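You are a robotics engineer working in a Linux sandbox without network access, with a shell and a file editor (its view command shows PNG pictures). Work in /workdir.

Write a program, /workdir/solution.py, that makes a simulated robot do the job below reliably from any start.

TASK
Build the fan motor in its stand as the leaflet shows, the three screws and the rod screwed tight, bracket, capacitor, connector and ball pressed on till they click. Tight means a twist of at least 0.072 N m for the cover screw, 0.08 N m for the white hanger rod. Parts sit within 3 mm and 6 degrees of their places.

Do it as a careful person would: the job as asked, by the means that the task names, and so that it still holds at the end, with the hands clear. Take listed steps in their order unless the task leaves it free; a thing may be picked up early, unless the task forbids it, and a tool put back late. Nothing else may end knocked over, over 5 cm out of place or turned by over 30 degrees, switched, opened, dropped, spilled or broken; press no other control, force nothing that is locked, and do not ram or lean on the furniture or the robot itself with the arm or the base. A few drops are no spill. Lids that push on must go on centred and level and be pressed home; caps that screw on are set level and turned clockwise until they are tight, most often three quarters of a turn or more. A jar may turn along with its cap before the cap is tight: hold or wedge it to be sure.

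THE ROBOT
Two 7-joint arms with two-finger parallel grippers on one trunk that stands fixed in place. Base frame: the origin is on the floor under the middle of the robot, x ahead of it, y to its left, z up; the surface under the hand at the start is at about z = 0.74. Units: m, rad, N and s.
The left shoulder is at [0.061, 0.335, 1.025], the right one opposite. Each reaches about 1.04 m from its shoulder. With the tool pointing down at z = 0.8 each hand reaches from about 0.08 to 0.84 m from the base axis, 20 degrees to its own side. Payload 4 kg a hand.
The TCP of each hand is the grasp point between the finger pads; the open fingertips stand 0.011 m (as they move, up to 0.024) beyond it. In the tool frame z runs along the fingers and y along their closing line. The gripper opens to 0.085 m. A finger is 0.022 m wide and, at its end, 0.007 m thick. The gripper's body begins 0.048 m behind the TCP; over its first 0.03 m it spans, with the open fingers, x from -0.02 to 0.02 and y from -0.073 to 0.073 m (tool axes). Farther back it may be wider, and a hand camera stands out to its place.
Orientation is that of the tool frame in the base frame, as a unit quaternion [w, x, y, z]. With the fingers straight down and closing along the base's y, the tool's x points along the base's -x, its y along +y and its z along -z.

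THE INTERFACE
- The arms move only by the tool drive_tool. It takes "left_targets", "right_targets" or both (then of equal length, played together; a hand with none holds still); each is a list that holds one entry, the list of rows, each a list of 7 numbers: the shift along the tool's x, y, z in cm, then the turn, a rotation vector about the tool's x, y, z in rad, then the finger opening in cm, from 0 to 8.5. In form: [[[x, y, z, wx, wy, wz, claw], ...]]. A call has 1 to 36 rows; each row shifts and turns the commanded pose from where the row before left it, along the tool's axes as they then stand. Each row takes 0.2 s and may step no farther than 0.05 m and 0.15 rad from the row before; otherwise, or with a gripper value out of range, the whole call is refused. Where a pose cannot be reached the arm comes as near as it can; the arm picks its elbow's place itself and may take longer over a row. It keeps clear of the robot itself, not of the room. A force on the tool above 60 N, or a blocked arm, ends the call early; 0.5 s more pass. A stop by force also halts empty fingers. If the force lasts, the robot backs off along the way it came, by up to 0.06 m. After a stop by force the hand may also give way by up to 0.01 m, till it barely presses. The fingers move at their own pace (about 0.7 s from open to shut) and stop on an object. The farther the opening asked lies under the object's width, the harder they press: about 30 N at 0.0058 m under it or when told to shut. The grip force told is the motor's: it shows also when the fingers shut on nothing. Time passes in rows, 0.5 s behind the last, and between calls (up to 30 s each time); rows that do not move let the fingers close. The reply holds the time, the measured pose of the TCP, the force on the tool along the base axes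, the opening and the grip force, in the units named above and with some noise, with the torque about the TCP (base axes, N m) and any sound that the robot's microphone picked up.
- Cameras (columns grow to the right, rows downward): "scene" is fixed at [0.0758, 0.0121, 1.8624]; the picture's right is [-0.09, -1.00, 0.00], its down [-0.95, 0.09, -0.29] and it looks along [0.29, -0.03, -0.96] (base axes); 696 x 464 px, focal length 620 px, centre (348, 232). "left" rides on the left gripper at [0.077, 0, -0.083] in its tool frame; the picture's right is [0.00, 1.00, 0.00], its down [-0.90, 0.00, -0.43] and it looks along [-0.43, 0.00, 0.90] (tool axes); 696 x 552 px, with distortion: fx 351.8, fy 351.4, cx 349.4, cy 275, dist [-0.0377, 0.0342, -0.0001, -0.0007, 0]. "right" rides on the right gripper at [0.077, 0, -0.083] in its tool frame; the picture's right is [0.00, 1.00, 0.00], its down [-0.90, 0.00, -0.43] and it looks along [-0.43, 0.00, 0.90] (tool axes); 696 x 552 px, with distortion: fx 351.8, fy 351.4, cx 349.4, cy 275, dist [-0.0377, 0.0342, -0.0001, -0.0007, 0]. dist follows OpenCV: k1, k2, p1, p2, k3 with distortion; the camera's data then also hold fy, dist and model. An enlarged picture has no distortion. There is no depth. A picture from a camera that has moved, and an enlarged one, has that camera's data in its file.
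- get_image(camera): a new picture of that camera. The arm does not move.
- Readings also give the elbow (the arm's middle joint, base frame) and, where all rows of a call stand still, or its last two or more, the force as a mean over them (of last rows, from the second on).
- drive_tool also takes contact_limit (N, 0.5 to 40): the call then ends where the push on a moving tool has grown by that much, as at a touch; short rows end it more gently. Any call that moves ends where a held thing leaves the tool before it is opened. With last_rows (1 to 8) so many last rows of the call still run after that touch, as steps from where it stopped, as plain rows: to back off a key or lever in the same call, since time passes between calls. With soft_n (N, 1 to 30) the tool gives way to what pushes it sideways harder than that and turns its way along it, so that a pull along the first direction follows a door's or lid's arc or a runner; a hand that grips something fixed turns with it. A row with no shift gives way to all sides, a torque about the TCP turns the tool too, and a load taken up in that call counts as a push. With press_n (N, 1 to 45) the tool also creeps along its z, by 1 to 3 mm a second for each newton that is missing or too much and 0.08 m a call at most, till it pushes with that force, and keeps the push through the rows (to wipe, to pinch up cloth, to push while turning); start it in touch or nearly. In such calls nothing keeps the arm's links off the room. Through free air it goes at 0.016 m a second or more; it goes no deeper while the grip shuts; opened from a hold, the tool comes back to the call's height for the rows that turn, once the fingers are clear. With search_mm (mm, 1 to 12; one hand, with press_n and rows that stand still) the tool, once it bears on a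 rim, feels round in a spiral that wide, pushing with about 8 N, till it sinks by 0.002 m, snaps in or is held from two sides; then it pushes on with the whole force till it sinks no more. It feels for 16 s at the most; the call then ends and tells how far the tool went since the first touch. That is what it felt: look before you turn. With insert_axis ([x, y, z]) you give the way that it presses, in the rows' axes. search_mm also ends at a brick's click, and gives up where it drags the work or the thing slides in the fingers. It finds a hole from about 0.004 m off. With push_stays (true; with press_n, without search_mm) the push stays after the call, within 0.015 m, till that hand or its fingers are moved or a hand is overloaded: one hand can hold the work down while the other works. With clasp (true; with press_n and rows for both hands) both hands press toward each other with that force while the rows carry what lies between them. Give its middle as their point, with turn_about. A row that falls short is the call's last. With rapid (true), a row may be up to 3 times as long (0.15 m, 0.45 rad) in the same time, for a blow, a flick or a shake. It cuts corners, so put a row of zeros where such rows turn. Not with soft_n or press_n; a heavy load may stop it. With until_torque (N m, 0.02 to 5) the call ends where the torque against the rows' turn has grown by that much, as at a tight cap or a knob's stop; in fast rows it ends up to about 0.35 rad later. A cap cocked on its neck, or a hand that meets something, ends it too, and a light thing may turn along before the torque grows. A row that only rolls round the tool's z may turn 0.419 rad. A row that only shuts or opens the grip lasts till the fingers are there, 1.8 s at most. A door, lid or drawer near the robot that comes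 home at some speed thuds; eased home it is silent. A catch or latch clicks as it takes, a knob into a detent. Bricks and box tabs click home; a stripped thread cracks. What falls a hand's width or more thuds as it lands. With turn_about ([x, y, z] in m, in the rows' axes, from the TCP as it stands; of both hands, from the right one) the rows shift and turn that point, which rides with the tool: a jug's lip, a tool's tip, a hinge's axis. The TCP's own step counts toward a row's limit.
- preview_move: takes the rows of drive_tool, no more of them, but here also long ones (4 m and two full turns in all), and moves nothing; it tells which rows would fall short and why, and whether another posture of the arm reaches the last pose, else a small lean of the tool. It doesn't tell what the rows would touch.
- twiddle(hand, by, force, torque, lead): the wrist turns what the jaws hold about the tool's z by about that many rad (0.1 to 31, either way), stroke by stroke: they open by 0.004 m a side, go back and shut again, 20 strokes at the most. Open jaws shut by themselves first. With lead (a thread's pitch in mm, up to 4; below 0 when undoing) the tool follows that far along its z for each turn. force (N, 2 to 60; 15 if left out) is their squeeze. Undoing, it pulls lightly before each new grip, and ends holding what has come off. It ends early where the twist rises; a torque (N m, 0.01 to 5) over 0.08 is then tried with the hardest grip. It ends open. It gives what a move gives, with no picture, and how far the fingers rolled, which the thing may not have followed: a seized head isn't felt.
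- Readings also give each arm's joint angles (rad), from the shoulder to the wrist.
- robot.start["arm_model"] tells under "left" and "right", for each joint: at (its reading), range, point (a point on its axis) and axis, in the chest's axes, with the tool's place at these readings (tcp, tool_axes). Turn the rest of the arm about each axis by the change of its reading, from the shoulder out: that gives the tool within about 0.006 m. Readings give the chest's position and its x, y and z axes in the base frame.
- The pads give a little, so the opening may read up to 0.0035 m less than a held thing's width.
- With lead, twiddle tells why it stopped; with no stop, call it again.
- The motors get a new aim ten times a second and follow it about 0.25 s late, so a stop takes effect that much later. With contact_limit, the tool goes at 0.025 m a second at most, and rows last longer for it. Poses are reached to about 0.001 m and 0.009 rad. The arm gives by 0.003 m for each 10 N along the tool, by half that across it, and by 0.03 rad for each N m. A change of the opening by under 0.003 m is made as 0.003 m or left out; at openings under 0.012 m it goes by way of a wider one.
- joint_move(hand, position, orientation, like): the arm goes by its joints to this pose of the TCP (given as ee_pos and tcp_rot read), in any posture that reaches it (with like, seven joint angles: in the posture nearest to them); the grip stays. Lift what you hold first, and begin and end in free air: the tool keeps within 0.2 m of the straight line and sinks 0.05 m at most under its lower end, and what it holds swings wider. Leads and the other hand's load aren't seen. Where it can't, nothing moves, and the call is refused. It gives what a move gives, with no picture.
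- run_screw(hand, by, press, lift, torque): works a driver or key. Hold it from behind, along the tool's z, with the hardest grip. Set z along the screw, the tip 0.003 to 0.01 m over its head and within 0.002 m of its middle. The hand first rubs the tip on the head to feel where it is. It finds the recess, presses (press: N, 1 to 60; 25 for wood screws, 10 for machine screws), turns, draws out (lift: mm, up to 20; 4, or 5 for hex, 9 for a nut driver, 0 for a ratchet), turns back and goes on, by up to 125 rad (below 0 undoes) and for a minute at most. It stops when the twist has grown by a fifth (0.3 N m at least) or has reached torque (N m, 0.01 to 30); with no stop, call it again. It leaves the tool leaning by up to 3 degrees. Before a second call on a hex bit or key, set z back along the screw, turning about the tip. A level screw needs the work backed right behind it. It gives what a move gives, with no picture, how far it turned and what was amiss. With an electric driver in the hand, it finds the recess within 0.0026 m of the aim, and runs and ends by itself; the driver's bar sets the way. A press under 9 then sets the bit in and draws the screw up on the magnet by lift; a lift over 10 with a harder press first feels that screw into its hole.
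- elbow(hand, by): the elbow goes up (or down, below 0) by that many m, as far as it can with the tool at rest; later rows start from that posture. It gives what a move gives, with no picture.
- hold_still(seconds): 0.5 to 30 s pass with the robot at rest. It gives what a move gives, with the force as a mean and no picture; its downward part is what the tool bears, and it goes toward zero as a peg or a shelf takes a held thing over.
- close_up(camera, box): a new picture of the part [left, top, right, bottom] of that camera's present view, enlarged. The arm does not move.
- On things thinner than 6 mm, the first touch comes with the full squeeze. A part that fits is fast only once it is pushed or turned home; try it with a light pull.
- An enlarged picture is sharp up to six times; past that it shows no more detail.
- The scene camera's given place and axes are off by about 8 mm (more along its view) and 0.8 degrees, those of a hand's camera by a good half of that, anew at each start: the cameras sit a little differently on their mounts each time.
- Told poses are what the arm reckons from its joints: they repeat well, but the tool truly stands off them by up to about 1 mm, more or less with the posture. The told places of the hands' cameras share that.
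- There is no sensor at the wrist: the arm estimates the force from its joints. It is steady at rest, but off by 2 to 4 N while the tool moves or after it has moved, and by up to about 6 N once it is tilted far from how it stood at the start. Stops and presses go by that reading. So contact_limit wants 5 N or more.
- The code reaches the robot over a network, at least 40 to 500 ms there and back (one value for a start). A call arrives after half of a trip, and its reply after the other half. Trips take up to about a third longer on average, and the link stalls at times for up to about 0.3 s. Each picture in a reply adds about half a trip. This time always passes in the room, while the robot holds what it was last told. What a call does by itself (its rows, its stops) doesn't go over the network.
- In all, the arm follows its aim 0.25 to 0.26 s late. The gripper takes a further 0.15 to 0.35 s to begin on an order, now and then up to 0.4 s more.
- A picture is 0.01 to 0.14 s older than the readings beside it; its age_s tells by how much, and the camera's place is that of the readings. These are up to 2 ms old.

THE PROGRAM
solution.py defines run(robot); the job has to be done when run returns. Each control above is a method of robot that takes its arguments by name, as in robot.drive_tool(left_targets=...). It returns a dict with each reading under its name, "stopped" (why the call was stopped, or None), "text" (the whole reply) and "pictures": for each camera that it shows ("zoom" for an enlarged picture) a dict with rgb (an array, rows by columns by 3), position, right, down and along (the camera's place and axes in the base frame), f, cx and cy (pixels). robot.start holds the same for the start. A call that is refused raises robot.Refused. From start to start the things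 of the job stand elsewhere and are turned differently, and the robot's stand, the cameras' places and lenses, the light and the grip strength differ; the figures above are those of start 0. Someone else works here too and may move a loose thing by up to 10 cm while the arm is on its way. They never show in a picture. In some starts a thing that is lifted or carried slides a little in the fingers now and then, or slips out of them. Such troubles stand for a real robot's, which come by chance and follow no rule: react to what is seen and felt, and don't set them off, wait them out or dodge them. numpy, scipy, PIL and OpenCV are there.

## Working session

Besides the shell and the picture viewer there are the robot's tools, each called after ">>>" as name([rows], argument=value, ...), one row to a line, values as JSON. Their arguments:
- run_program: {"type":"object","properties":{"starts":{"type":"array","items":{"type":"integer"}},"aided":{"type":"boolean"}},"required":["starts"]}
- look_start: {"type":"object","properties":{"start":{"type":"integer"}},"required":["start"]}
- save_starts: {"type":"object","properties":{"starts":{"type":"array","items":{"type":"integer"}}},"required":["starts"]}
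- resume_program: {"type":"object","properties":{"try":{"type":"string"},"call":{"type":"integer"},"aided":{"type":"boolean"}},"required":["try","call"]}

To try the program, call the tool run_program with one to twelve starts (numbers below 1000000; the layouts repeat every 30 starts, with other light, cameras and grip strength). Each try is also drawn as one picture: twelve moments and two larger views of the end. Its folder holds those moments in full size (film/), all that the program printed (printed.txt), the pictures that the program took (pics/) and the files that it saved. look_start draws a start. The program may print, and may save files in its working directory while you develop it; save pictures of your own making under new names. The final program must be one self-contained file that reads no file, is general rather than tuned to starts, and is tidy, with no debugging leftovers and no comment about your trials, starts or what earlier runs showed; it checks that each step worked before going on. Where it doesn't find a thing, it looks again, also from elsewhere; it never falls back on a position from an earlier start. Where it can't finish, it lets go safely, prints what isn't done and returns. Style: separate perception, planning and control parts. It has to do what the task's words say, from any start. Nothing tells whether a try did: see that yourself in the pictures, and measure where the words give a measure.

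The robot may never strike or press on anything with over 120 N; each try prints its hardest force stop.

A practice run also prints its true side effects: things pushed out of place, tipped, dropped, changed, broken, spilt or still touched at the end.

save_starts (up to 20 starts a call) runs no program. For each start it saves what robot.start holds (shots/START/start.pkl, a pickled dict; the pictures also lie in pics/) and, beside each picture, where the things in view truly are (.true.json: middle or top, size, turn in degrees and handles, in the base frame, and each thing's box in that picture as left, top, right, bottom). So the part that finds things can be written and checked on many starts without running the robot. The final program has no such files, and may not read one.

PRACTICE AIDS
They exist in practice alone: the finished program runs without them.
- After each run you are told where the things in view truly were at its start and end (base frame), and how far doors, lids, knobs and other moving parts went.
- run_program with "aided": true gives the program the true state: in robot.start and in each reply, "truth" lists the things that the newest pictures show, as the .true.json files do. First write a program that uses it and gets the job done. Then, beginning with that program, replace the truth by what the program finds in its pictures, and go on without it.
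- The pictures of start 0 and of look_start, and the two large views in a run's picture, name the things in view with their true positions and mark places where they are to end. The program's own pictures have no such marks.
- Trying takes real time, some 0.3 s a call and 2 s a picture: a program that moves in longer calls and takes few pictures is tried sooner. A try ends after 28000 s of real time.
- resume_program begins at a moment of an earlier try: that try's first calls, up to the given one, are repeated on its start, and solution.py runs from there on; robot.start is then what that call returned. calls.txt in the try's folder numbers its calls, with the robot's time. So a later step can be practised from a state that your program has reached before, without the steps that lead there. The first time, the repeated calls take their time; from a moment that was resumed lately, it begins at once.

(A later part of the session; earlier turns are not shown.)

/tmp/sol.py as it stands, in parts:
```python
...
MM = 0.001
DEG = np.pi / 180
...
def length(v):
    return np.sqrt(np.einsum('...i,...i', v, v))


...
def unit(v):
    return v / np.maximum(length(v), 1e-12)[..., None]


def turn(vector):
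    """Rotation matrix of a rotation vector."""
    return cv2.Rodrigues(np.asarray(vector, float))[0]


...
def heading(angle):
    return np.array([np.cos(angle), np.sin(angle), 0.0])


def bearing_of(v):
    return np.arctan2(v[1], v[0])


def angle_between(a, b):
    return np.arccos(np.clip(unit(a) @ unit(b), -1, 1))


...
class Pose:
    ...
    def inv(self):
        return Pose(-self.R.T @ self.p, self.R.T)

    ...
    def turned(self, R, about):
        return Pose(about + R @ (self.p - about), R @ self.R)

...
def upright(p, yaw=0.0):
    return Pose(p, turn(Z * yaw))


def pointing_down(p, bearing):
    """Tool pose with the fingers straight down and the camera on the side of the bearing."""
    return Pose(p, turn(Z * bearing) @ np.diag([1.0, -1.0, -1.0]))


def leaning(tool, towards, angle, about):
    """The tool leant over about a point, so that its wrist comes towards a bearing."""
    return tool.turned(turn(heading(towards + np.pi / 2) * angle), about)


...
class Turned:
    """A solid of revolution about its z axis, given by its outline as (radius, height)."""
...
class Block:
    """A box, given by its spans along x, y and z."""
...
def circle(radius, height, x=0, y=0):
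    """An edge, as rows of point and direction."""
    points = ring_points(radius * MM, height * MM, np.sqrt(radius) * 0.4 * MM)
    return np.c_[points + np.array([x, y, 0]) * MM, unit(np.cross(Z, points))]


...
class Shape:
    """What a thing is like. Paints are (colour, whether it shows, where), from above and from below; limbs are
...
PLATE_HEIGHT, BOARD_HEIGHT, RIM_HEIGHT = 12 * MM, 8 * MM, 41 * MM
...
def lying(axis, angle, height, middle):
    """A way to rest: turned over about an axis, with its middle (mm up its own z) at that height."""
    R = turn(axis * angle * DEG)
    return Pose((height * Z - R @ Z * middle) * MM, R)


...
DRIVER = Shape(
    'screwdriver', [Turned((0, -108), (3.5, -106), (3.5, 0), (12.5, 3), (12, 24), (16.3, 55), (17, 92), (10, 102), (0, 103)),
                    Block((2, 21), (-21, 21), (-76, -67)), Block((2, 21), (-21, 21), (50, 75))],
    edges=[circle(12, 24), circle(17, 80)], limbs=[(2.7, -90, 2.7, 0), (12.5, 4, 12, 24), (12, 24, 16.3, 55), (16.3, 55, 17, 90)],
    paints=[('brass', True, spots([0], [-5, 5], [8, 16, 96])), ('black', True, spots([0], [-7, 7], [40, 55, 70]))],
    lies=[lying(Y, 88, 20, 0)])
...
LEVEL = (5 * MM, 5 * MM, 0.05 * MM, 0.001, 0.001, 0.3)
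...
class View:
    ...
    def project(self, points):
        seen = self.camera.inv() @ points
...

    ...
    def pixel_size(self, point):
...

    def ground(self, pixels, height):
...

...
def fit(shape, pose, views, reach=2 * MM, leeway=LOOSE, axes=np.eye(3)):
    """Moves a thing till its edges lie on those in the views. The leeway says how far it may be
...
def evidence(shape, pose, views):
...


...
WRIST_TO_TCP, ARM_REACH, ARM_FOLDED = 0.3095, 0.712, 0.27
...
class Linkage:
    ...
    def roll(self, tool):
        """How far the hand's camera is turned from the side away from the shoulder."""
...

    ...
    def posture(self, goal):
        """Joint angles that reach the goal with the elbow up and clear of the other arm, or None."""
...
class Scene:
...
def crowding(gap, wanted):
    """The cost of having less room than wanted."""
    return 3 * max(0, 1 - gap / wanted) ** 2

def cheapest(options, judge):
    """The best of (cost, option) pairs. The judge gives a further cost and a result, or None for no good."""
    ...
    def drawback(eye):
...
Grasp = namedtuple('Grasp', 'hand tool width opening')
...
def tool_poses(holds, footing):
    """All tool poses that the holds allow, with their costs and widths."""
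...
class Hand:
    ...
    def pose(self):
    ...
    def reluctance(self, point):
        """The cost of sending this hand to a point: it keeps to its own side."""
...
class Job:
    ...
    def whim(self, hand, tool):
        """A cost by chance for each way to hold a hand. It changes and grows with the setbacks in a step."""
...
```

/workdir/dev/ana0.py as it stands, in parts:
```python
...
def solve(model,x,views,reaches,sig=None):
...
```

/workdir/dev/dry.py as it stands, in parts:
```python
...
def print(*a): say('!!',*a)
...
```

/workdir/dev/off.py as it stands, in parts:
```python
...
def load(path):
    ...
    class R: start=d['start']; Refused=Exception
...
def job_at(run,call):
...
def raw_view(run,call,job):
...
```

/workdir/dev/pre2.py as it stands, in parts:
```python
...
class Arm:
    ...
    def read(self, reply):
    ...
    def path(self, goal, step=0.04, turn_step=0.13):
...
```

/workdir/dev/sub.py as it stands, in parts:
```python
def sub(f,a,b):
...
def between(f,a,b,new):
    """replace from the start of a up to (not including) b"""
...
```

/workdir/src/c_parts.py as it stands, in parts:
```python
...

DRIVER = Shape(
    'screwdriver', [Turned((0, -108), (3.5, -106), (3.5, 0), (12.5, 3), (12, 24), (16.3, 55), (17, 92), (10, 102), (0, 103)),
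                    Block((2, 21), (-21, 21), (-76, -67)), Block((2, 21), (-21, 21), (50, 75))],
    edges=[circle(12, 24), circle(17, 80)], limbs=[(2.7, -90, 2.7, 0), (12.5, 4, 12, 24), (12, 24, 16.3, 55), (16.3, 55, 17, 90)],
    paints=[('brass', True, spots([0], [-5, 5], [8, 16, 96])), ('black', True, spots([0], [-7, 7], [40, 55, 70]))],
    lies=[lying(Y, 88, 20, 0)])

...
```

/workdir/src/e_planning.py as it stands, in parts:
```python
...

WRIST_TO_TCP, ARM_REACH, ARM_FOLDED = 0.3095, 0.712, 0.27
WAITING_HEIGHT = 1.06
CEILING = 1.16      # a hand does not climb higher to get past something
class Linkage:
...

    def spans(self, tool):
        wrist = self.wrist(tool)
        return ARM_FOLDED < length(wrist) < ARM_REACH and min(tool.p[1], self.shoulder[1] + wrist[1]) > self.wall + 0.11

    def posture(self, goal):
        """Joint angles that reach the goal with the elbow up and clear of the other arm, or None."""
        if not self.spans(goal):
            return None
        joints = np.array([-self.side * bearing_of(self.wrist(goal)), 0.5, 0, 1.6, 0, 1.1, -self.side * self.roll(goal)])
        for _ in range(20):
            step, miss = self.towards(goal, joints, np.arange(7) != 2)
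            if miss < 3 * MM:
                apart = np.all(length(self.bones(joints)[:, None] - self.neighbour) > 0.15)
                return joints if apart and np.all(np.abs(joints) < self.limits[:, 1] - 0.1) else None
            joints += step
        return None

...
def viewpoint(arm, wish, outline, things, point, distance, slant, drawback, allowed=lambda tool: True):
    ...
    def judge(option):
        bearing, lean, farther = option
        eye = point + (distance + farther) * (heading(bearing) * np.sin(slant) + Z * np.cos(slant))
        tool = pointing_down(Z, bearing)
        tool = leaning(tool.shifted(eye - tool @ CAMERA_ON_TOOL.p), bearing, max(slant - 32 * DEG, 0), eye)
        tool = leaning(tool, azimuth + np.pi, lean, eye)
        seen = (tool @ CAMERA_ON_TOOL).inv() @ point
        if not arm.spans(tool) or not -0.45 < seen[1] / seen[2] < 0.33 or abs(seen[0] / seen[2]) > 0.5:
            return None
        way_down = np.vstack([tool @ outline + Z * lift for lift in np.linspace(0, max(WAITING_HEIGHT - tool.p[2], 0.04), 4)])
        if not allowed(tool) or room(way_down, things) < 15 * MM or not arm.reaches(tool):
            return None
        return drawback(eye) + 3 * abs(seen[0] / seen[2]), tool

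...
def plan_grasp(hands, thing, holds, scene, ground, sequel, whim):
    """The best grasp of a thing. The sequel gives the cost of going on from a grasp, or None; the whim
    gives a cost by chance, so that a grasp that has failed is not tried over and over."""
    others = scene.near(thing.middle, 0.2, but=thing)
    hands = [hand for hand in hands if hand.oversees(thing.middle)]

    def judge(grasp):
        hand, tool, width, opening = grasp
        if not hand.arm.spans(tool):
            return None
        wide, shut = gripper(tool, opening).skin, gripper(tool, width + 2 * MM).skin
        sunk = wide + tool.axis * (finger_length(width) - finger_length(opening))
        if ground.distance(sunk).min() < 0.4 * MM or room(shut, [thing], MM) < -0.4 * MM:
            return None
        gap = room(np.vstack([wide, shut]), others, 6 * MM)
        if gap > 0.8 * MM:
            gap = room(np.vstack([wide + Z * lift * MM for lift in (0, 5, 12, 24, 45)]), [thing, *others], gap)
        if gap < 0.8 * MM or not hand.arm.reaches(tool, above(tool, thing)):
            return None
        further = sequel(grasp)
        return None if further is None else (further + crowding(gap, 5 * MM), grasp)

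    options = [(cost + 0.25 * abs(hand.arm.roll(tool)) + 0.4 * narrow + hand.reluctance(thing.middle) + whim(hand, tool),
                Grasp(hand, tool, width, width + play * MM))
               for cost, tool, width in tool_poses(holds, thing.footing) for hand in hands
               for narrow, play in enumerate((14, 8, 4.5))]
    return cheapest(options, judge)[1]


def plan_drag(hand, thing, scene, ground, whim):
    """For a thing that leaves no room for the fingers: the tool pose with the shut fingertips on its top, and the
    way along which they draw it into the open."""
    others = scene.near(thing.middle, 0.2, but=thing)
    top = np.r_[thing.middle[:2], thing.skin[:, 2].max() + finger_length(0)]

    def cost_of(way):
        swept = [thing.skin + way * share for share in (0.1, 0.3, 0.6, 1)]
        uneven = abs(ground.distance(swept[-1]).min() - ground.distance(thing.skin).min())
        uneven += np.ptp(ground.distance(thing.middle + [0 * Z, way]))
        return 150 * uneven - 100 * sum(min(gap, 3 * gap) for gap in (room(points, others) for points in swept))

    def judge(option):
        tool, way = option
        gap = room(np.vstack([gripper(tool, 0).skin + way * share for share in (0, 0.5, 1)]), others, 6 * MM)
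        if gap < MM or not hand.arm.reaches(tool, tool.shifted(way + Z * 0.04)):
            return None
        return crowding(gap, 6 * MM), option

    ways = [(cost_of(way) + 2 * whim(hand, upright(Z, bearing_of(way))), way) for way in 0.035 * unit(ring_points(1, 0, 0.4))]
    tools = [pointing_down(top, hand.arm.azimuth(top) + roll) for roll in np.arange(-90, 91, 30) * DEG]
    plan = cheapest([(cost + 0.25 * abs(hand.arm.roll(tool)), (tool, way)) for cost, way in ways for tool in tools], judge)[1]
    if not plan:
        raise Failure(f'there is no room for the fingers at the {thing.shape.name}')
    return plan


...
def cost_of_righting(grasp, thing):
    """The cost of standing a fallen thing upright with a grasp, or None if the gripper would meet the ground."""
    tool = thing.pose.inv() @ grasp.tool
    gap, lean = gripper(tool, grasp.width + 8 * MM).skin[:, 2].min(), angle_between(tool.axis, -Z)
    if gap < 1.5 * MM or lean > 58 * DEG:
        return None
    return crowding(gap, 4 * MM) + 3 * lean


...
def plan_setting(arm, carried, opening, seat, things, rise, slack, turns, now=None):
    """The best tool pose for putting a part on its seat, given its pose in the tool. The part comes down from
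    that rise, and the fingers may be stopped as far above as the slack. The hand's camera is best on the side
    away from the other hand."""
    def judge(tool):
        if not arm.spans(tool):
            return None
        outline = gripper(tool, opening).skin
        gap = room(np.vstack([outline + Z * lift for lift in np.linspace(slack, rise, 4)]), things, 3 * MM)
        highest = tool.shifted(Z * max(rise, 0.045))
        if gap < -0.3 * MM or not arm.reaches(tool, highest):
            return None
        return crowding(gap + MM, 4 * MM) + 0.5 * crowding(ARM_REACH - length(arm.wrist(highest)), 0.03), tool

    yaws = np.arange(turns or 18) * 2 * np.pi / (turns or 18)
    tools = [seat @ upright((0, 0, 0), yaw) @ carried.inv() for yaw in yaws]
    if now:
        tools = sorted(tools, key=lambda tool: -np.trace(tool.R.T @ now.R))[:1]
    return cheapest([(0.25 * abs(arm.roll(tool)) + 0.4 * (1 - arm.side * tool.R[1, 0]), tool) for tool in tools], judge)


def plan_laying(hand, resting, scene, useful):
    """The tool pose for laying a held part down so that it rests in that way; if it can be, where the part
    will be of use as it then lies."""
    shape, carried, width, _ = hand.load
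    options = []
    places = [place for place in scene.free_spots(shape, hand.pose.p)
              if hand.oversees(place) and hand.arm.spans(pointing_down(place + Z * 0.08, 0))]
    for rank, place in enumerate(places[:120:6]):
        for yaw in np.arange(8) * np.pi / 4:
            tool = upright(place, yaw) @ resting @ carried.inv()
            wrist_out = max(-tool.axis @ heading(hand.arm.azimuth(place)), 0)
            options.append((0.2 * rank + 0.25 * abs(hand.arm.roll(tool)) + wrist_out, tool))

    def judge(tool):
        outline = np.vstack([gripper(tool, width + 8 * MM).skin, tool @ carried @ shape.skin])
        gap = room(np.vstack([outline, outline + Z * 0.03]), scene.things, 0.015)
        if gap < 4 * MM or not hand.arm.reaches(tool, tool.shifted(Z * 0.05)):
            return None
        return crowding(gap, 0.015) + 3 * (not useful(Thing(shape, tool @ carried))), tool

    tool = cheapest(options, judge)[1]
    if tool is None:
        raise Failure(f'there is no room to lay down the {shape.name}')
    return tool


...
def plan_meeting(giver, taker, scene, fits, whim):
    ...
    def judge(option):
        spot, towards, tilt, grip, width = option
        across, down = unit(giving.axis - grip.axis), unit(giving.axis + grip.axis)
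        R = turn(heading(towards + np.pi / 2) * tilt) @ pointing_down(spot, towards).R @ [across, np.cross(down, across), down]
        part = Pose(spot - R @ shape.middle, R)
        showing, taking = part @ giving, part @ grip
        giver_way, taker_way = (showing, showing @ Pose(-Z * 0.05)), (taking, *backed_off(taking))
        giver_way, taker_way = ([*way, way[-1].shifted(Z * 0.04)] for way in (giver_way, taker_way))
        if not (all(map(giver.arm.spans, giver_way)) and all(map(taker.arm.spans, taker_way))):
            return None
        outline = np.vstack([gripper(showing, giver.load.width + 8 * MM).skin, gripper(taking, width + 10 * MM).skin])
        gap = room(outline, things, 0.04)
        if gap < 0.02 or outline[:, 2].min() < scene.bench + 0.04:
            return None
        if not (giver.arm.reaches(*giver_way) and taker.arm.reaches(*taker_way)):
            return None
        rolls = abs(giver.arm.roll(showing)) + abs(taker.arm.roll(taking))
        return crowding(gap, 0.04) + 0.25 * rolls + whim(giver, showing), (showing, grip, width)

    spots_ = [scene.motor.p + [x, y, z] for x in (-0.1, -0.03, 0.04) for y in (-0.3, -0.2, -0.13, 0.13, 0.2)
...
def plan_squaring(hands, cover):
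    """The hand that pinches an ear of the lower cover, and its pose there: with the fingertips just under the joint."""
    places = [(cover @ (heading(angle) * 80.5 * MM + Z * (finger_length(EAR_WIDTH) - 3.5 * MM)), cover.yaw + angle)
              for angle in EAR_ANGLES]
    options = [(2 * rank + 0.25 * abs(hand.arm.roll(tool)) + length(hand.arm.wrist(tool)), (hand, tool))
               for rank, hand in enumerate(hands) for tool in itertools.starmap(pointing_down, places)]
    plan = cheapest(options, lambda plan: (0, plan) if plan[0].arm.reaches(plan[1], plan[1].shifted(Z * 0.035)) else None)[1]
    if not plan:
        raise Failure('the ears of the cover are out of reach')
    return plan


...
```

```bash
cd /workdir; python3 /tmp/wr.py 2>&1 | awk 'NR<=45 || NR%6==0' | cut -c1-150
```

```text
-1.42 start62 r 826 [-2.3  2.1  3.1] plan [ 0.  -0.5  2. ] tilt 42 ['grasp right right in f']
-0.89 start41 r 702 [-0.3 -0.9  0.3] plan [-0.2 -0.9  0. ] tilt 56 ['grasp right right in f']
-0.88 start71 r 716 [-0.3 -0.9  0.2] plan [-0.2 -0.9  0. ] tilt 55 ['grasp right right in f']
-0.84 start50 r 724 [-3.   0.9  2.3] plan [-0.2 -0.9  0. ] tilt 55 ['grasp right right in f']
-0.56 start46 r 709 [-0.5 -0.6 -0.1] plan False tilt 55 ['grasp right right in f']
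-0.52 start42 r 675 [ 0.  -0.5 -2.7] plan [-2.7  0.6 -0. ] tilt 35 ['grasp right right in f']
-0.37 start52 r 762 [2.2 0.6 0.7] plan [2.6 0.4 0.2] tilt 35 ['grasp right right in f']
-0.32 start58 l 593 [-0.7 -0.4 -0.4] plan [-2.5  0.4  1.2] tilt 41 ['grasp pass right in fo']
-0.28 start36 l 914 [ 0.  -0.3  0.5] plan [-2.3  0.4  2.8] tilt 30 ['grasp work left in foo']
-0.24 start46 l 400 [ 0.7 -0.3 -1.7] plan [-2.2  0.4  1.1] tilt 41 ['grasp pass right in fo']
-0.16 start37 r 854 [-1.7  0.9 -0.5] plan [-1.7  0.9 -0.4] tilt 60 ['grasp work right in fo']
-0.15 start46 l 538 [ 0.  -0.2 -0. ] plan [ 0.  -0.2 -0. ] tilt 96 ['grasp pass left in foo']
-0.13 start58 r 909 [-1.7  0.8 -0.2] plan [-1.8  1.  -0.2] tilt 60 ['grasp work right in fo']
-0.13 start52 r 737 [-1.8  0.5  3. ] plan [-1.8  0.7  2.8] tilt 45 ['grasp right right in f']
-0.13 start39 r 990 [-1.7  0.7 -0.2] plan [-1.8  1.  -0.2] tilt 60 ['grasp work right in fo']
-0.10 start55 r 857 [-1.7  1.  -0.4] plan [-1.7  1.  -0.4] tilt 60 ['grasp work right in fo']
-0.07 start66 r 672 [1.7 0.5 0.2] plan [1.7 0.6 0.2] tilt 35 ['grasp right right in f']
-0.06 start46 r 843 [-1.6  0.9 -0.4] plan [-1.7  1.  -0.4] tilt 60 ['grasp work right in fo']
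-0.06 start66 r 476 [ 1.4 -0.4 -0.6] plan [-1.7  0.5  2.5] tilt 41 ['grasp pass right in fo']
-0.06 start48 l 157 [ 0.1 -0.1 -0.1] plan [ 0.  -0.1 -0. ] tilt 29 ['grasp work left in foo']
-0.05 start48 r 853 [-1.6  1.  -0.6] plan [-1.6  0.9 -0.6] tilt 60 ['grasp work right in fo']
-0.05 start68 r 854 [-1.6  0.8 -0.2] plan [-1.7  1.  -0.2] tilt 60 ['grasp work right in fo']
-0.05 start36 r 832 [ 2.7  0.1 -0.8] plan [1.7 0.6 0.2] tilt 35 ['grasp right right in f']
-0.05 start36 r 372 [ 1.5 -0.4 -0.7] plan [-1.7  0.5  2.5] tilt 41 ['grasp pass right in fo']
-0.03 start46 l 524 [ 1.5 -0.3 -0.5] plan [-1.7  0.6  2.6] tilt 40 ['grasp pass left in foo']
-0.03 start53 r 388 [-1.6  0.4  2.4] plan [-1.7  0.5  2.4] tilt 40 ['grasp pass right in fo']
-0.02 start36 r 497 [ 1.5 -0.3 -0.7] plan [-1.7  0.5  2.4] tilt 40 ['grasp pass right in fo']
-0.01 start66 r 381 [ 0.1 -0.   0.8] plan [-1.7  0.5  2.4] tilt 41 ['grasp pass right in fo']
-0.01 start62 r 805 [-1.2 -0.   2. ] plan [-1.7  0.4  2.3] tilt 38 ['grasp right right in f']
-0.01 start53 r 543 [-1.4 -0.  -0.8] plan [-1.7  0.5 -0.7] tilt 40 ['grasp pass right in fo']
0.00 start53 l 1135 [-1.6  1.1 -0.4] plan [-1.5  1.  -0.4] tilt 60 ['grasp work left in foo']
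0.01 start34 r 757 [1.6 0.8 0.2] plan [1.5 0.6 0.2] tilt 35 ['grasp right right in f']
0.01 start41 l 212 [-0.5  0.   0.6] plan [-1.3  0.1  1.4] tilt 11 ['grasp work left in foo']
0.02 start71 l 210 [-0.5  0.   0.6] plan [-1.3  0.1  1.3] tilt 11 ['grasp work left in foo']
0.02 start84 r 823 [-1.5  1.  -0.7] plan [-1.5  1.  -0.8] tilt 60 ['grasp work right in fo']
0.03 start62 r 1011 [-1.5  1.1 -0.7] plan [-1.5  1.  -0.7] tilt 60 ['grasp work right in fo']
0.03 start66 l 796 [-1.5  1.  -0.3] plan [-1.5  1.  -0.3] tilt 60 ['grasp work right in fo']
0.03 start36 r 864 [ 1.6 -1.5 -3.1] plan [ 1.1  0.8 -1.9] tilt 44 ['grasp right right in f']
0.04 start37 l 687 [ 1.5  0.4 -2.5] plan [ 1.6  0.7 -2.5] tilt 45 ['grasp right left in fo']
0.04 start52 l 542 [-0.7  0.1 -0.4] plan [-1.5  0.3  0.2] tilt 41 ['grasp pass right in fo']
0.04 start39 l 633 [-1.5  0.5  0.8] plan [-1.5  0.6  0.8] tilt 40 ['grasp pass right in fo']
0.05 start42 r 498 [-1.5  0.6 -1. ] plan [-1.4  0.5 -1. ] tilt 40 ['grasp pass right in fo']
0.05 start62 l 184 [0.1 0.1 0.4] plan [-0.9  0.1  1.5] tilt 12 ['grasp work left in foo']
0.05 start39 l 493 [-1.4  0.4  0.8] plan [-1.5  0.6  0.8] tilt 41 ['grasp pass right in fo']
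0.06 start49 r 881 [-1.5  1.1 -0.7] plan [-1.4  1.  -0.7] tilt 60 ['grasp work right in fo']
0.06 start34 r 874 [-1.5  0.8 -0.2] plan [-1.6  1.  -0.2] tilt 60 ['grasp work right in fo']
0.09 start68 l 406 [-1.4  0.5  2.2] plan [-1.4  0.6  2.2] tilt 41 ['grasp pass left in foo']
0.10 start58 l 446 [-1.4  0.5  2.3] plan [-1.4  0.6  2.3] tilt 41 ['grasp pass left in foo']
0.11 start68 l 524 [-1.3  0.4  2.1] plan [-1.4  0.5  2.2] tilt 40 ['grasp pass left in foo']
0.13 start48 r 319 [1.2 0.3 1.5] plan [1.1 0.3 1.5] tilt 41 ['grasp pass right in fo']
0.18 start34 r 550 [-0.9  0.3  0.2] plan [-1.4  0.6  0.5] tilt 43 ['grasp pass left in foo']
0.19 start47 r 818 [-1.4  1.1 -0.8] plan [-1.4  1.  -0.8] tilt 60 ['grasp work right in fo']
0.20 start59 r 822 [-1.4  1.1 -0.5] plan [-1.4  1.1 -0.5] tilt 60 ['grasp work right in fo']
0.22 start61 l 602 [-1.2  0.6 -0.9] plan [-1.3  0.7 -0.8] tilt 40 ['grasp pass left in foo']
0.22 start50 l 288 [0.9 0.4 1.7] plan [0.9 0.4 1.8] tilt 34 ['grasp work right in fo']
0.22 start39 r 732 [ 0.4  0.2 -0.3] plan [-0.   0.2  0.1] tilt 0 ['grasp work right in fo']
0.23 start52 r 303 [-1.1  0.5 -1.3] plan [-1.2  0.6 -1.2] tilt 40 ['grasp pass right in fo']
0.24 start46 l 175 [-0.2  0.2  0.2] plan [-0.   0.2 -0. ] tilt 0 ['grasp work left in foo']
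0.24 start35 l 499 [-0.8  0.3 -1.8] plan [-0.9  0.4 -1.7] tilt 26 ['grasp work right in fo']
0.24 start34 l 221 [-0.8  0.4 -0.2] plan [ 0.   0.2 -1.1] tilt 0 ['grasp work left in foo']
0.25 start39 l 320 [0.9 0.4 1.7] plan [0.8 0.4 1.8] tilt 26 ['grasp work right in fo']
0.25 start57 r 446 [-0.9  0.4  1.7] plan [-1.2  0.6  1.9] tilt 40 ['grasp pass right in fo']
0.25 start39 r 649 [-0.4  0.3 -2.2] plan [-0.8  0.4 -1.7] tilt 26 ['grasp pass right in fo']
0.26 start34 l 524 [-0.5  0.3  0.8] plan [-0.   0.3  0.3] tilt 0 ['grasp shift left in fo']
0.27 start36 r 604 [ 2.2 -0.5 -2.1] plan [0.  0.3 0. ] tilt 0 ['grasp work right in fo']
0.27 start35 r 84 [-0.6  0.3 -2. ] plan [-0.7  0.4 -1.9] tilt 26 ['grasp work left in foo']
0.28 start65 r 84 [-0.6  0.3 -2.1] plan [-0.7  0.4 -1.9] tilt 26 ['grasp work left in foo']
0.29 start55 l 285 [-0.6  0.3 -2. ] plan [-0.7  0.4 -1.9] tilt 26 ['grasp work right in fo']
0.29 start51 r 495 [-0.8  0.4 -1.9] plan [-0.7  0.4 -1.9] tilt 26 ['grasp pass right in fo']
0.30 start33 l 395 [-0.7  0.4 -2. ] plan [-0.7  0.4 -1.9] tilt 26 ['grasp work right in fo']
```

```bash
cd /workdir; cp -r src /tmp/src_037; cat > /tmp/e1.py <<'EOF'
import sys; sys.path.insert(0,'dev')
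from sub import *
sub('e',"WRIST_TO_TCP, ARM_REACH, ARM_FOLDED = 0.3095, 0.712, 0.27\n",
"UPPER_ARM, LOWER_ARM, WRIST_TO_TCP = 0.42, 0.314, 0.3095\nARM_REACH, ARM_FOLDED = 0.712, 0.27\nUSUAL_BEND = 1.1\n")
sub('e','''    def spans(self, tool):
''','''    def bend(self, tool):
        """The least bend of the wrist on its way from the usual posture to the pose. Where the wrist gets nearly
        straight, the elbow swings about."""
        wrist = self.wrist(tool)
        left = heading(bearing_of(wrist) + np.pi / 2)
        dip = np.arccos(np.clip((LOWER_ARM ** 2 + wrist @ wrist - UPPER_ARM ** 2) / (2 * LOWER_ARM * length(wrist)), -1, 1))
        forearm = turn(left * dip) @ unit(wrist)
        bent = angle_between(forearm, tool.axis) * unit(np.array([np.cross(left, forearm), left]) @ tool.axis)
        return length(np.linspace([USUAL_BEND, 0], bent, 15)).min()

    def strain(self, tool):
        """The cost of a pose for the wrist."""
        lean = angle_between(tool.axis, -Z)
        return 0.25 * abs(self.roll(tool)) + (4 * lean * crowding(self.bend(tool), 0.65) if lean > 0.1 else 0)

    def spans(self, tool):
''')
sub('e',"0.5, 0, 1.6, 0, 1.1, -self.side","0.5, 0, 1.6, 0, USUAL_BEND, -self.side")
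EOF
python3 /tmp/e1.py; cat dev/off.py | head -30; cat > /tmp/t1.py <<'EOF'
exec(open('/workdir/dev/off.py').read())
job=job_at('037_start62',0); rng=np.random.default_rng(0); a=job.hands[1].arm; a.neighbour=np.zeros((0,3)); n=0
while n<14:
    p=np.array([rng.uniform(.3,.6),rng.uniform(-.4,0),rng.uniform(.77,.9)])
    t=leaning(pointing_down(p,rng.uniform(-2,2)),rng.uniform(0,7),rng.uniform(0,1),p); q=a.posture(t)
    if q is None: continue
    b=q[5]*np.array([np.cos(q[4]),np.sin(q[4])]); n+=1
    print(b.round(2), round(length(np.linspace([1.1,0],b,15)).min(),2), round(a.bend(t),2), round(a.strain(t),2))
EOF
python3 /tmp/t1.py
```

```text
# offline job from a saved state
exec(open('/workdir/dev/lib.py').read())
for f in sorted(glob.glob('/workdir/src/[f-z]_*.py')): exec(compile(open(f).read(),f,'exec'))
def load(path):
    d=pickle.load(open(path,'rb'))
    class R: start=d['start']; Refused=Exception
    job=Job(R()); th=lambda x: Thing(SHAPES[x[0]],Pose(x[1],x[2]),x[3]); sc=job.scene
    job.note_motor(Pose(*d['motor'])); sc.loose=[th(x) for x in d['loose']]; sc.fixtures=[th(x) for x in d['fixtures']]; sc.built={k:th(x) for k,x in d['built'].items()}
    job.link.readings=d['readings']
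    for h,x in zip(job.hands,d['hands']): h.bias=x[0]; h.camera_error=Pose(x[1],x[2]); h.white=x[3]; h.aim=Pose(x[4],x[5]); h.claw=x[6]
    return job
from jl import joints as _joints
@functools.lru_cache(None)
def _J(run): return list(_joints(run))
def job_at(run,call):
    st=[f for f in sorted(glob.glob(f'/workdir/runs/{run}/state_*.pkl')) if int(f[-8:-4])<=call] or sorted(glob.glob(f'/workdir/runs/{run}/state_*.pkl'))[:1]
    return load(st[-1])
def raw_view(run,call,job):
    base=picfile(run,call); p=json.load(open(base+'.json')); p['rgb']=np.array(Image.open(base+'.png').convert('RGB'))
    job.link.readings=[r for c,n,k,r in _J(run) if c<call and 'left_ee_pos' in r][-1]
    h=min(job.hands,key=lambda h: length((h.pose@CAMERA_ON_TOOL).p-p['position']))
    p['position']=np.array(p['position'])+h.bias
    return View(p,h.camera_error,h.white,[h.body])
[ 0.82 -0.  ] 0.82 0.82 0.31
[ 0.3  -0.63] 0.68 0.68 0.31
[ 0.13 -0.13] 0.18 0.19 2.1
[ 0.46 -0.09] 0.47 0.47 0.59
[0.87 0.62] 1.03 1.03 0.26
[ 0.79 -0.05] 0.79 0.8 0.45
[0.54 0.05] 0.55 0.55 0.29
[0.14 0.67] 0.63 0.63 0.07
[-0.61 -0.82] 0.48 0.48 0.98
[-0.31 -0.4 ] 0.3 0.3 2.72
[1.76 0.21] 1.1 1.1 0.27
[0.58 0.16] 0.6 0.6 0.1
[-0.36  0.74] 0.5 0.5 0.77
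[ 0.61 -0.01] 0.61 0.61 0.65
```

```bash
cd /workdir; cat > /tmp/e2.py <<'EOF'
import sys; sys.path.insert(0,'dev')
from sub import *
sub('e','''    options = [(cost + 0.25 * abs(hand.arm.roll(tool)) + 0.4 * narrow + hand.reluctance(thing.middle) + whim(hand, tool),
                Grasp(hand, tool, width, width + play * MM))
               for cost, tool, width in tool_poses(holds, thing.footing) for hand in hands
               for narrow, play in enumerate((14, 8, 4.5))]
''','''    options = []
    for (cost, tool, width), hand in itertools.product(tool_poses(holds, thing.footing), hands):
        cost += hand.arm.strain(tool) + hand.reluctance(thing.middle) + whim(hand, tool)
        options += [(cost + 0.4 * narrow, Grasp(hand, tool, width, width + play * MM))
                    for narrow, play in enumerate((14, 8, 4.5))]
''')
sub('e',"cheapest([(cost + 0.25 * abs(hand.arm.roll(tool)), (tool, way))","cheapest([(cost + hand.arm.strain(tool), (tool, way))")
sub('e',"cheapest([(0.25 * abs(arm.roll(tool)) + 0.4","cheapest([(arm.strain(tool) + 0.4")
sub('e',"(0.2 * rank + 0.25 * abs(hand.arm.roll(tool)) + wrist_out, tool)","(0.2 * rank + hand.arm.strain(tool) + wrist_out, tool)")
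sub('e','''        rolls = abs(giver.arm.roll(showing)) + abs(taker.arm.roll(taking))
        return crowding(gap, 0.04) + 0.25 * rolls + whim(giver, showing), (showing, grip, width)
''','''        strain = giver.arm.strain(showing) + taker.arm.strain(taking)
        return crowding(gap, 0.04) + strain + whim(giver, showing), (showing, grip, width)
''')
sub('e',"(2 * rank + 0.25 * abs(hand.arm.roll(tool)) + length","(2 * rank + hand.arm.strain(tool) + length")
sub('e',"return drawback(eye) + 3 * abs(seen[0] / seen[2]), tool","return drawback(eye) + 3 * abs(seen[0] / seen[2]) + crowding(arm.bend(tool), 0.4), tool")
sub('e',"np.all(np.abs(joints) < self.limits[:, 1] - 0.1)","np.all(np.abs(joints) < self.limits[:, 1] - JOINT_MARGINS)")
sub('e',"USUAL_BEND = 1.1\n","USUAL_BEND = 1.1\nJOINT_MARGINS = np.array([0.1, 0.1, 0.1, 0.1, 0.25, 0.1, 0.22])\n")
sub('e','''    """The cost of standing a fallen thing upright with a grasp, or None if the gripper would meet the ground."""
''','''    """The cost of standing a fallen thing upright with a grasp; None if the gripper would meet the ground, or
    the wrist has to pass its straight position."""
''')
sub('e',"    if gap < 1.5 * MM or lean > 58 * DEG:\n","    if gap < 1.5 * MM or lean > 58 * DEG or grasp.hand.arm.bend(grasp.tool) < 0.4:\n")
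EOF
python3 /tmp/e2.py; python3 dev/raw.py 037_start56 3 0.75 548 554 556 576 578 586 2>&1 | tail -3; cat dev/raw.py | head -20
```

```text
    run,a,b,n,s=sys.argv[1],int(sys.argv[2]),int(sys.argv[3]),int(sys.argv[4]),float(sys.argv[5])
                                             ~~~^^^^^^^^^^^^^
ValueError: invalid literal for int() with base 10: '0.75'
# raw.py RUN from to ncol scale : montage of the raw enlarged pictures between two calls
exec(open('/workdir/dev/lib.py').read())
run,a,b,n,s=sys.argv[1],int(sys.argv[2]),int(sys.argv[3]),int(sys.argv[4]),float(sys.argv[5])
ims=[]
for c,f in sorted(picfiles(run).items()):
    if a<=c<=b:
        im=cv2.resize(cv2.imread(f+'.png'),None,fx=s,fy=s,interpolation=cv2.INTER_AREA); cv2.putText(im,str(c),(4,20),0,0.7,(0,255,255),2); ims.append(im)
while len(ims)%n: ims.append(ims[0]*0)
cv2.imwrite('/tmp/m.png',np.vstack([np.hstack(ims[i:i+n]) for i in range(0,len(ims),n)])); print(len(ims))
```

View /tmp/m.png

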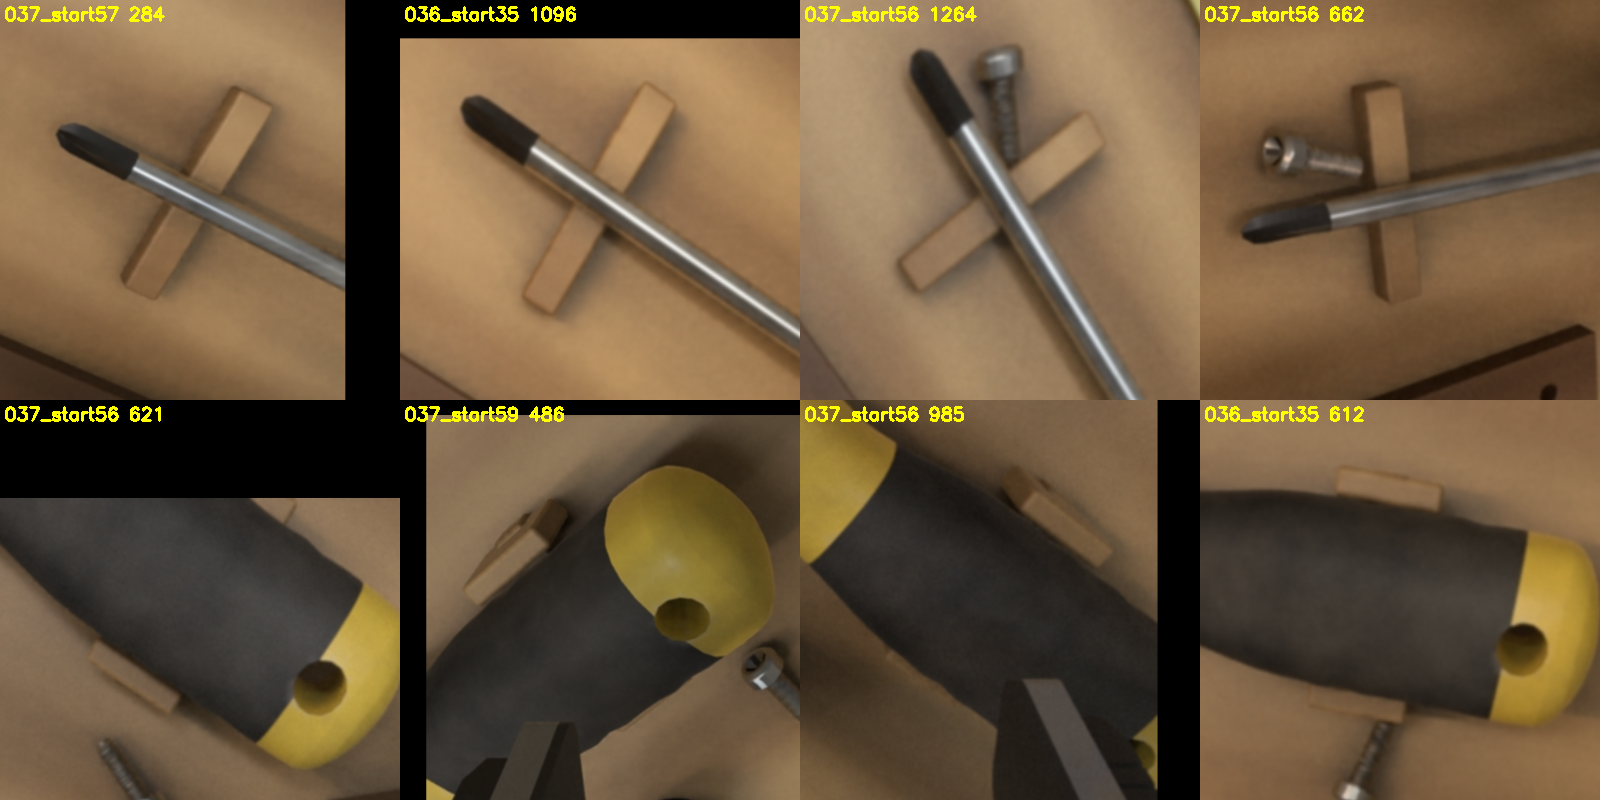

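```bash
cd /workdir; cat > /tmp/e3.py <<'EOF'
import sys; sys.path.insert(0,'dev')
from sub import *
sub('c',"Block((2, 21), (-21, 21), (-76, -67)), Block((2, 21), (-21, 21), (50, 75))],","Block((6, 20), (-23, 23), (-72.5, -65)), Block((6, 20), (-22, 22), (50, 71))],")
EOF
python3 /tmp/e3.py; cat > /tmp/t2.py <<'EOF'
exec(open('/workdir/dev/off.py').read())
ims=[]
for run,c in (('037_start56',1264),('037_start56',662),('037_start57',284),('036_start35',1096),('037_start56',556),('037_start56',578)):
    job=job_at(run,c); v=raw_view(run,c,job); d=[t for t in job.scene.fixtures if t.shape is DRIVER][0]
    ctr=v.project(d.pose@(-Z*0.078)); r=0.035/v.pixel_size(d.pose.p); s=250/r
    M=np.array([[s,0,250-s*ctr[0]],[0,s,250-s*ctr[1]]]); im=cv2.warpAffine(np.uint8(v.rgb)[...,::-1].copy(),M,(500,500),flags=cv2.INTER_CUBIC)
    f=lambda P:(v.project(P)@M[:,:2].T+M[:,2])
    for z in np.arange(-108,-40,4): cv2.circle(im,tuple(f(d.pose@(Z*z*MM)).astype(int).tolist()),2,(0,0,255),-1)
    for x,col in ((6,(0,255,0)),(20,(255,0,0))):
        P=f(d.pose@(np.array([[x,-23,-72.5],[x,23,-72.5],[x,23,-65],[x,-23,-65]])*MM)); cv2.polylines(im,[P.astype(np.int32)],True,col,1)
    cv2.putText(im,f'{run} {c} sl{angle_between(v.camera.p-d.pose@(-Z*.07),Z)/DEG:.0f}',(4,20),0,.6,(0,255,255),2); ims.append(im)
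cv2.imwrite('/tmp/m.png',np.vstack([np.hstack(ims[:3]),np.hstack(ims[3:])]))
EOF
python3 /tmp/t2.py; python3 - <<'EOF'
import json,glob
for f in sorted(glob.glob('/workdir/shots/*/pics/*scene.true.json'))[:1]:
    d=json.load(open(f)); 
    for t in (d if isinstance(d,list) else d.get('things',[])):
        if 'driver' in str(t): print(t)
EOF
```

```text
(no output)
```

View /tmp/m.png

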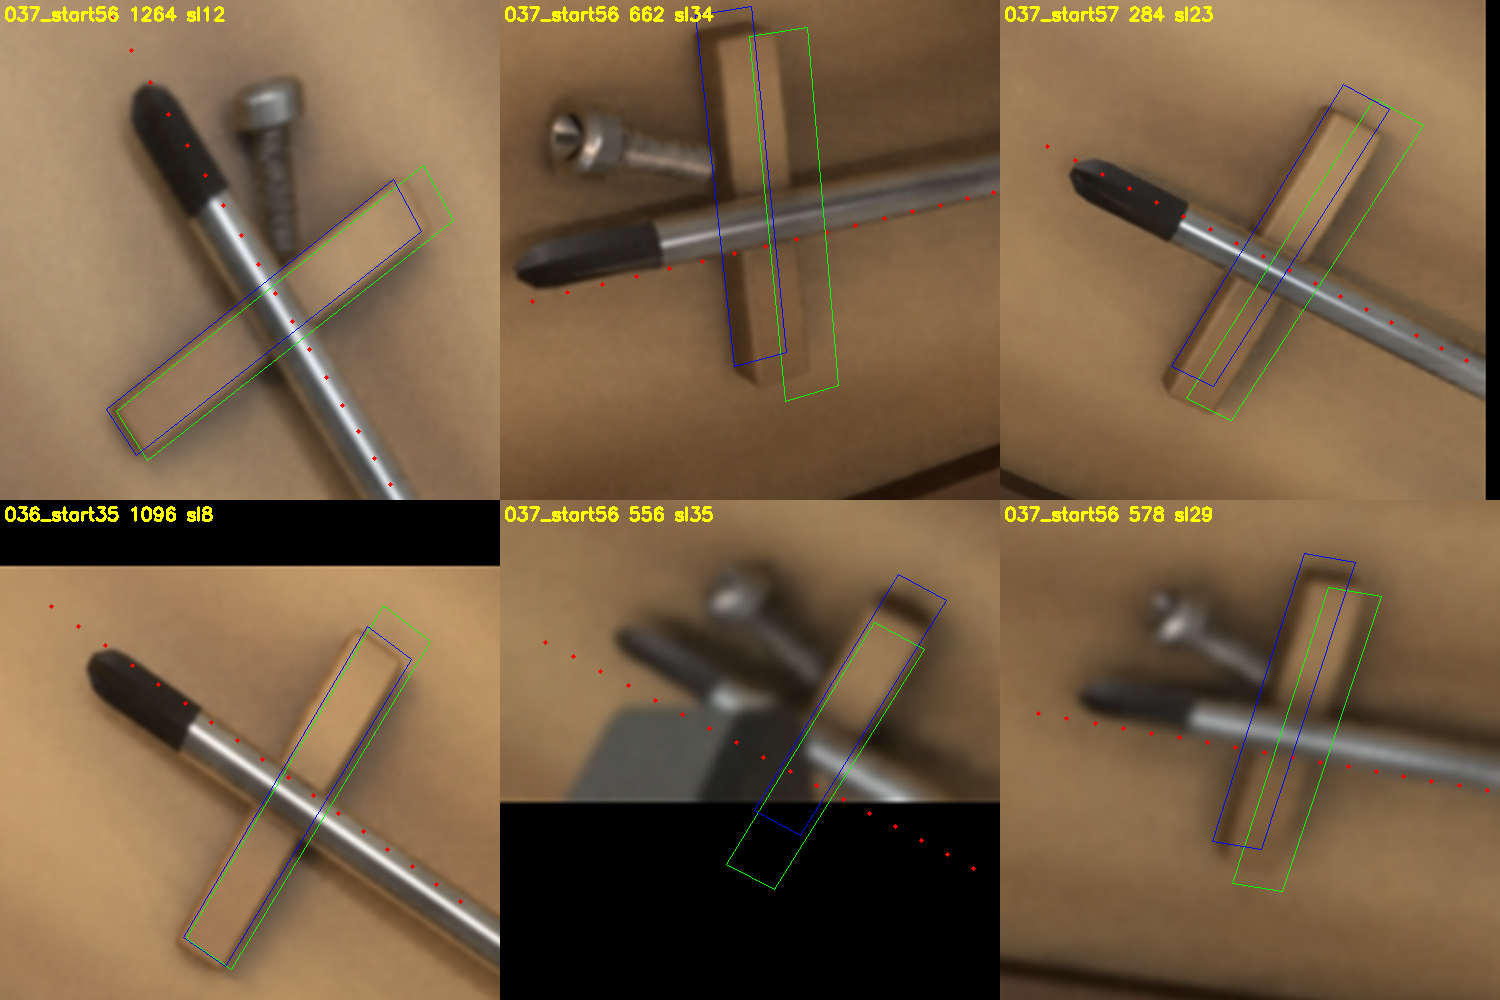

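```bash
cd /workdir; cat > /tmp/t3.py <<'EOF'
exec(open('/workdir/dev/off.py').read())
run='037_start56'
obs={1264:[(143,88),(208,203)],662:[(518,272),(660,245)],578:[(1080,695),(1192,716)],556:[(617,633),(716,690)]}
offs={1264:(0,0),662:(500,0),556:(500,500),578:(1000,500)}
for k in (0,1):
    A=np.zeros((3,3)); b=np.zeros(3)
    for c,pts in obs.items():
        job=job_at(run,c); v=raw_view(run,c,job); d=[t for t in job.scene.fixtures if t.shape is DRIVER][0]
        ctr=v.project(d.pose@(-Z*0.078)); r=0.035/v.pixel_size(d.pose.p); s=250/r
        px=(np.array(pts[k])-offs[c]-250)/s+ctr; ray=unit(v.camera.R@np.r_[(px-v.centre)/v.focal,1]); P=np.eye(3)-np.outer(ray,ray); A+=P; b+=P@v.camera.p
    p=np.linalg.solve(A,b); print((p*1e3).round(1),'above board',((p[2]-job.scene.bench-BOARD_HEIGHT)*1e3).round(1),(d.pose.inv()@p*1e3).round(1))
vs=[raw_view(run,c,job_at(run,c)) for c in (548,554,556,576,578,586,621,662,985,1264)]
for tilt in (0,.03,.06):
  st=d.pose.turned(turn(d.pose.R[:,1]*-tilt),d.pose@(Z*.06))
  P=fit(DRIVER,st,vs,3*MM); print(tilt,(P.p-[0,0,job.scene.bench+BOARD_HEIGHT])*1e3,P.tilt/DEG,P.axis,evidence(DRIVER,P,vs),evidence(DRIVER,d.pose,vs),d.pose.p)
EOF
python3 /tmp/t3.py
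```

```text
[346.7  -2.6 755.6] above board 7.2 [   9.3    0.3 -101.1]
[346.5 -18.3 757.3] above board 8.9 [  8.1   0.2 -85.4]
0 [ 346.18 -105.04   18.16] 86.6005896895022 [-0.   -1.    0.06] 0.29286684686563896 0.23222241322373716 [ 0.35 -0.1   0.77]
0.03 [ 346.18 -105.04   18.15] 86.59552030799158 [-0.   -1.    0.06] 0.2928974520279224 0.23222241322373716 [ 0.35 -0.1   0.77]
0.06 [ 346.18 -105.05   18.13] 86.58523656259383 [-0.   -1.    0.06] 0.2929694852521372 0.23222241322373716 [ 0.35 -0.1   0.77]
```

```bash
cd /workdir; cat > /tmp/t3.py <<'EOF'
exec(open('/workdir/dev/off.py').read())
run='037_start56'; job=job_at(run,600); d=[t for t in job.scene.fixtures if t.shape is DRIVER][0]; top=job.scene.bench+BOARD_HEIGHT
vs=[raw_view(run,c,job_at(run,c)) for c in (548,554,556,576,578,586,621,662,985,1264)]
S=Shape('d',DRIVER.solids[:1],limbs=DRIVER.limbs,edges=[DRIVER.edges])
for h in (12,14,16,18,20):
  row=[]
  for tilt in (84,85,86,87,88):
    st=upright([*d.pose.p[:2],top],bearing_of(d.pose.axis))@lying(Y,tilt,h,0)
    P=fit(S,st,vs,2*MM,LEVEL); row.append(evidence(S,P,vs))
  print(h,np.round(row,3))
EOF
python3 /tmp/t3.py; grep -h -o '"[^"]*driver[^}]*}' -r shots/5/pics/*scene*true* | head -2; ls shots | head -3; ls shots/5/pics
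```

```text
12 [0.19 0.18 0.18 0.17 0.17]
14 [0.2  0.2  0.19 0.19 0.18]
16 [0.22 0.23 0.22 0.26 0.25]
18 [0.27 0.28 0.29 0.29 0.29]
20 [0.23 0.26 0.26 0.27 0.28]
0
1
10
000_left.json
000_left.png
000_left.true.json
000_right.json
000_right.png
000_right.true.json
000_scene.json
000_scene.png
000_scene.true.json
```

```bash
cd /workdir; cat > /tmp/e3.py <<'EOF'
import sys; sys.path.insert(0,'dev')
from sub import *
between('c',"DRIVER = Shape(","    edges=[circle(12, 24)",'''ON_RESTS = lying(Y, 84, 18, 0)
DRIVER = Shape(
    'screwdriver', [Turned((0, -103), (2.8, -99), (2.8, 0), (12.5, 3), (12, 24), (16.3, 55), (17, 92), (10, 102), (0, 103)),
                    Block((-72.5, -65), (-23, 23), (0, 7), at=ON_RESTS.inv()),
                    Block((50, 71), (-22, 22), (0, 14), at=ON_RESTS.inv())],
''')
sub('c',"lies=[lying(Y, 88, 20, 0)])","lies=[ON_RESTS])")
EOF
python3 /tmp/e3.py; grep -n -A9 "^ON_RESTS" src/c_parts.py; sed -n 1,40p dev/ev.py
```

```text
134:ON_RESTS = lying(Y, 84, 18, 0)
135-DRIVER = Shape(
136-    'screwdriver', [Turned((0, -103), (2.8, -99), (2.8, 0), (12.5, 3), (12, 24), (16.3, 55), (17, 92), (10, 102), (0, 103)),
137-                    Block((-72.5, -65), (-23, 23), (0, 7), at=ON_RESTS.inv()),
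138-                    Block((50, 71), (-22, 22), (0, 14), at=ON_RESTS.inv())],
139-    edges=[circle(12, 24), circle(17, 80)], limbs=[(2.7, -90, 2.7, 0), (12.5, 4, 12, 24), (12, 24, 16.3, 55), (16.3, 55, 17, 90)],
140-    paints=[('brass', True, spots([0], [-5, 5], [8, 16, 96])), ('black', True, spots([0], [-7, 7], [40, 55, 70]))],
141-    lies=[ON_RESTS])
142-
143-# Where the bench's top lies from the motor. The leaflet stands at its back, and a wall runs along its right end.
# survey evaluation: python3 dev/ev.py part nparts
exec(open('/workdir/dev/lib.py').read())
import collections
def truth_things(s,extra=()):
    T=[]
    def add(o):
        if not any(t['name']==o['name'] and np.linalg.norm(np.array(t['centre'])-o['centre'])<0.01 for t in T): T.append(o)
    for o in extra: add(o)
    for f in glob.glob(f'/workdir/shots/{s}/pics/*.true.json'):
        d=json.load(open(f))
        for o in (d['things'] if isinstance(d,dict) else d): add(o)
    return T
def cases():
    for g in sorted(glob.glob('/workdir/runs/02[01]_*/data.pkl')):
        s=int(g.split('start')[1].split('/')[0])
        if s in(23,26,28): continue
        def make(g=g,s=s):
            d=pickle.load(open(g,'rb')); C=cams(s,d)
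            V=[View(d[k],*C[h],[gripper(Pose(*d[k]['tool']),d[k]['opening'])]) for h in('right','left') for k in d if k.startswith('tile'+h)]
            return V,Pose(d['org']+[.0178,.007,.781]),truth_things(s,d['things'])
        yield g.split('/')[-2],make
    for st in sorted(glob.glob('/workdir/runs/0*/state_00[5-7]?.pkl')):
        run=st.split('/')[-2]
        if run[:3] in('022','024','025') and run!='025_start2': continue
        def make(st=st,run=run):
            d=pickle.load(open(st,'rb')); calls=[c for c in sorted(picfiles(run)) if c<=d['calls']][-8:]; V=[]
            for k,c in enumerate(calls):
                h=d['hands'][1 if k<4 else 0]; base=picfile(run,c)
                p=json.load(open(base+'.json')); p['rgb']=np.array(Image.open(base+'.png').convert('RGB')); p['position']=np.array(p['position'])+h[0]
                v=View(p,Pose(h[1],h[2]),h[3]); v.hands=[gripper(v.told@CAMERA_ON_TOOL.inv(),0.06)]; V.append(v)
            return V,Pose(*d['motor']),truth_things(int(run.split('start')[1])%30)
        yield run,make
if __name__=='__main__':
    part,n=int(sys.argv[1]),int(sys.argv[2]); ims=[]; Q=collections.defaultdict(list); cv2.setNumThreads(1)
    for k,(name,make) in enumerate(cases()):
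        if k%n!=part or (len(sys.argv)>3 and not any(name.endswith(a) for a in sys.argv[3:])): continue
        V,motor,T=make(); t0=time.process_time(); org=motor.p-[.0178,.007,.781]
        found=recognise(V,[s.shape for s in leaflet_steps()]+[STRIP,DRIVER],motor,[Thing(LOWER_COVER,motor)])
        out=[]
        for o in T:
```

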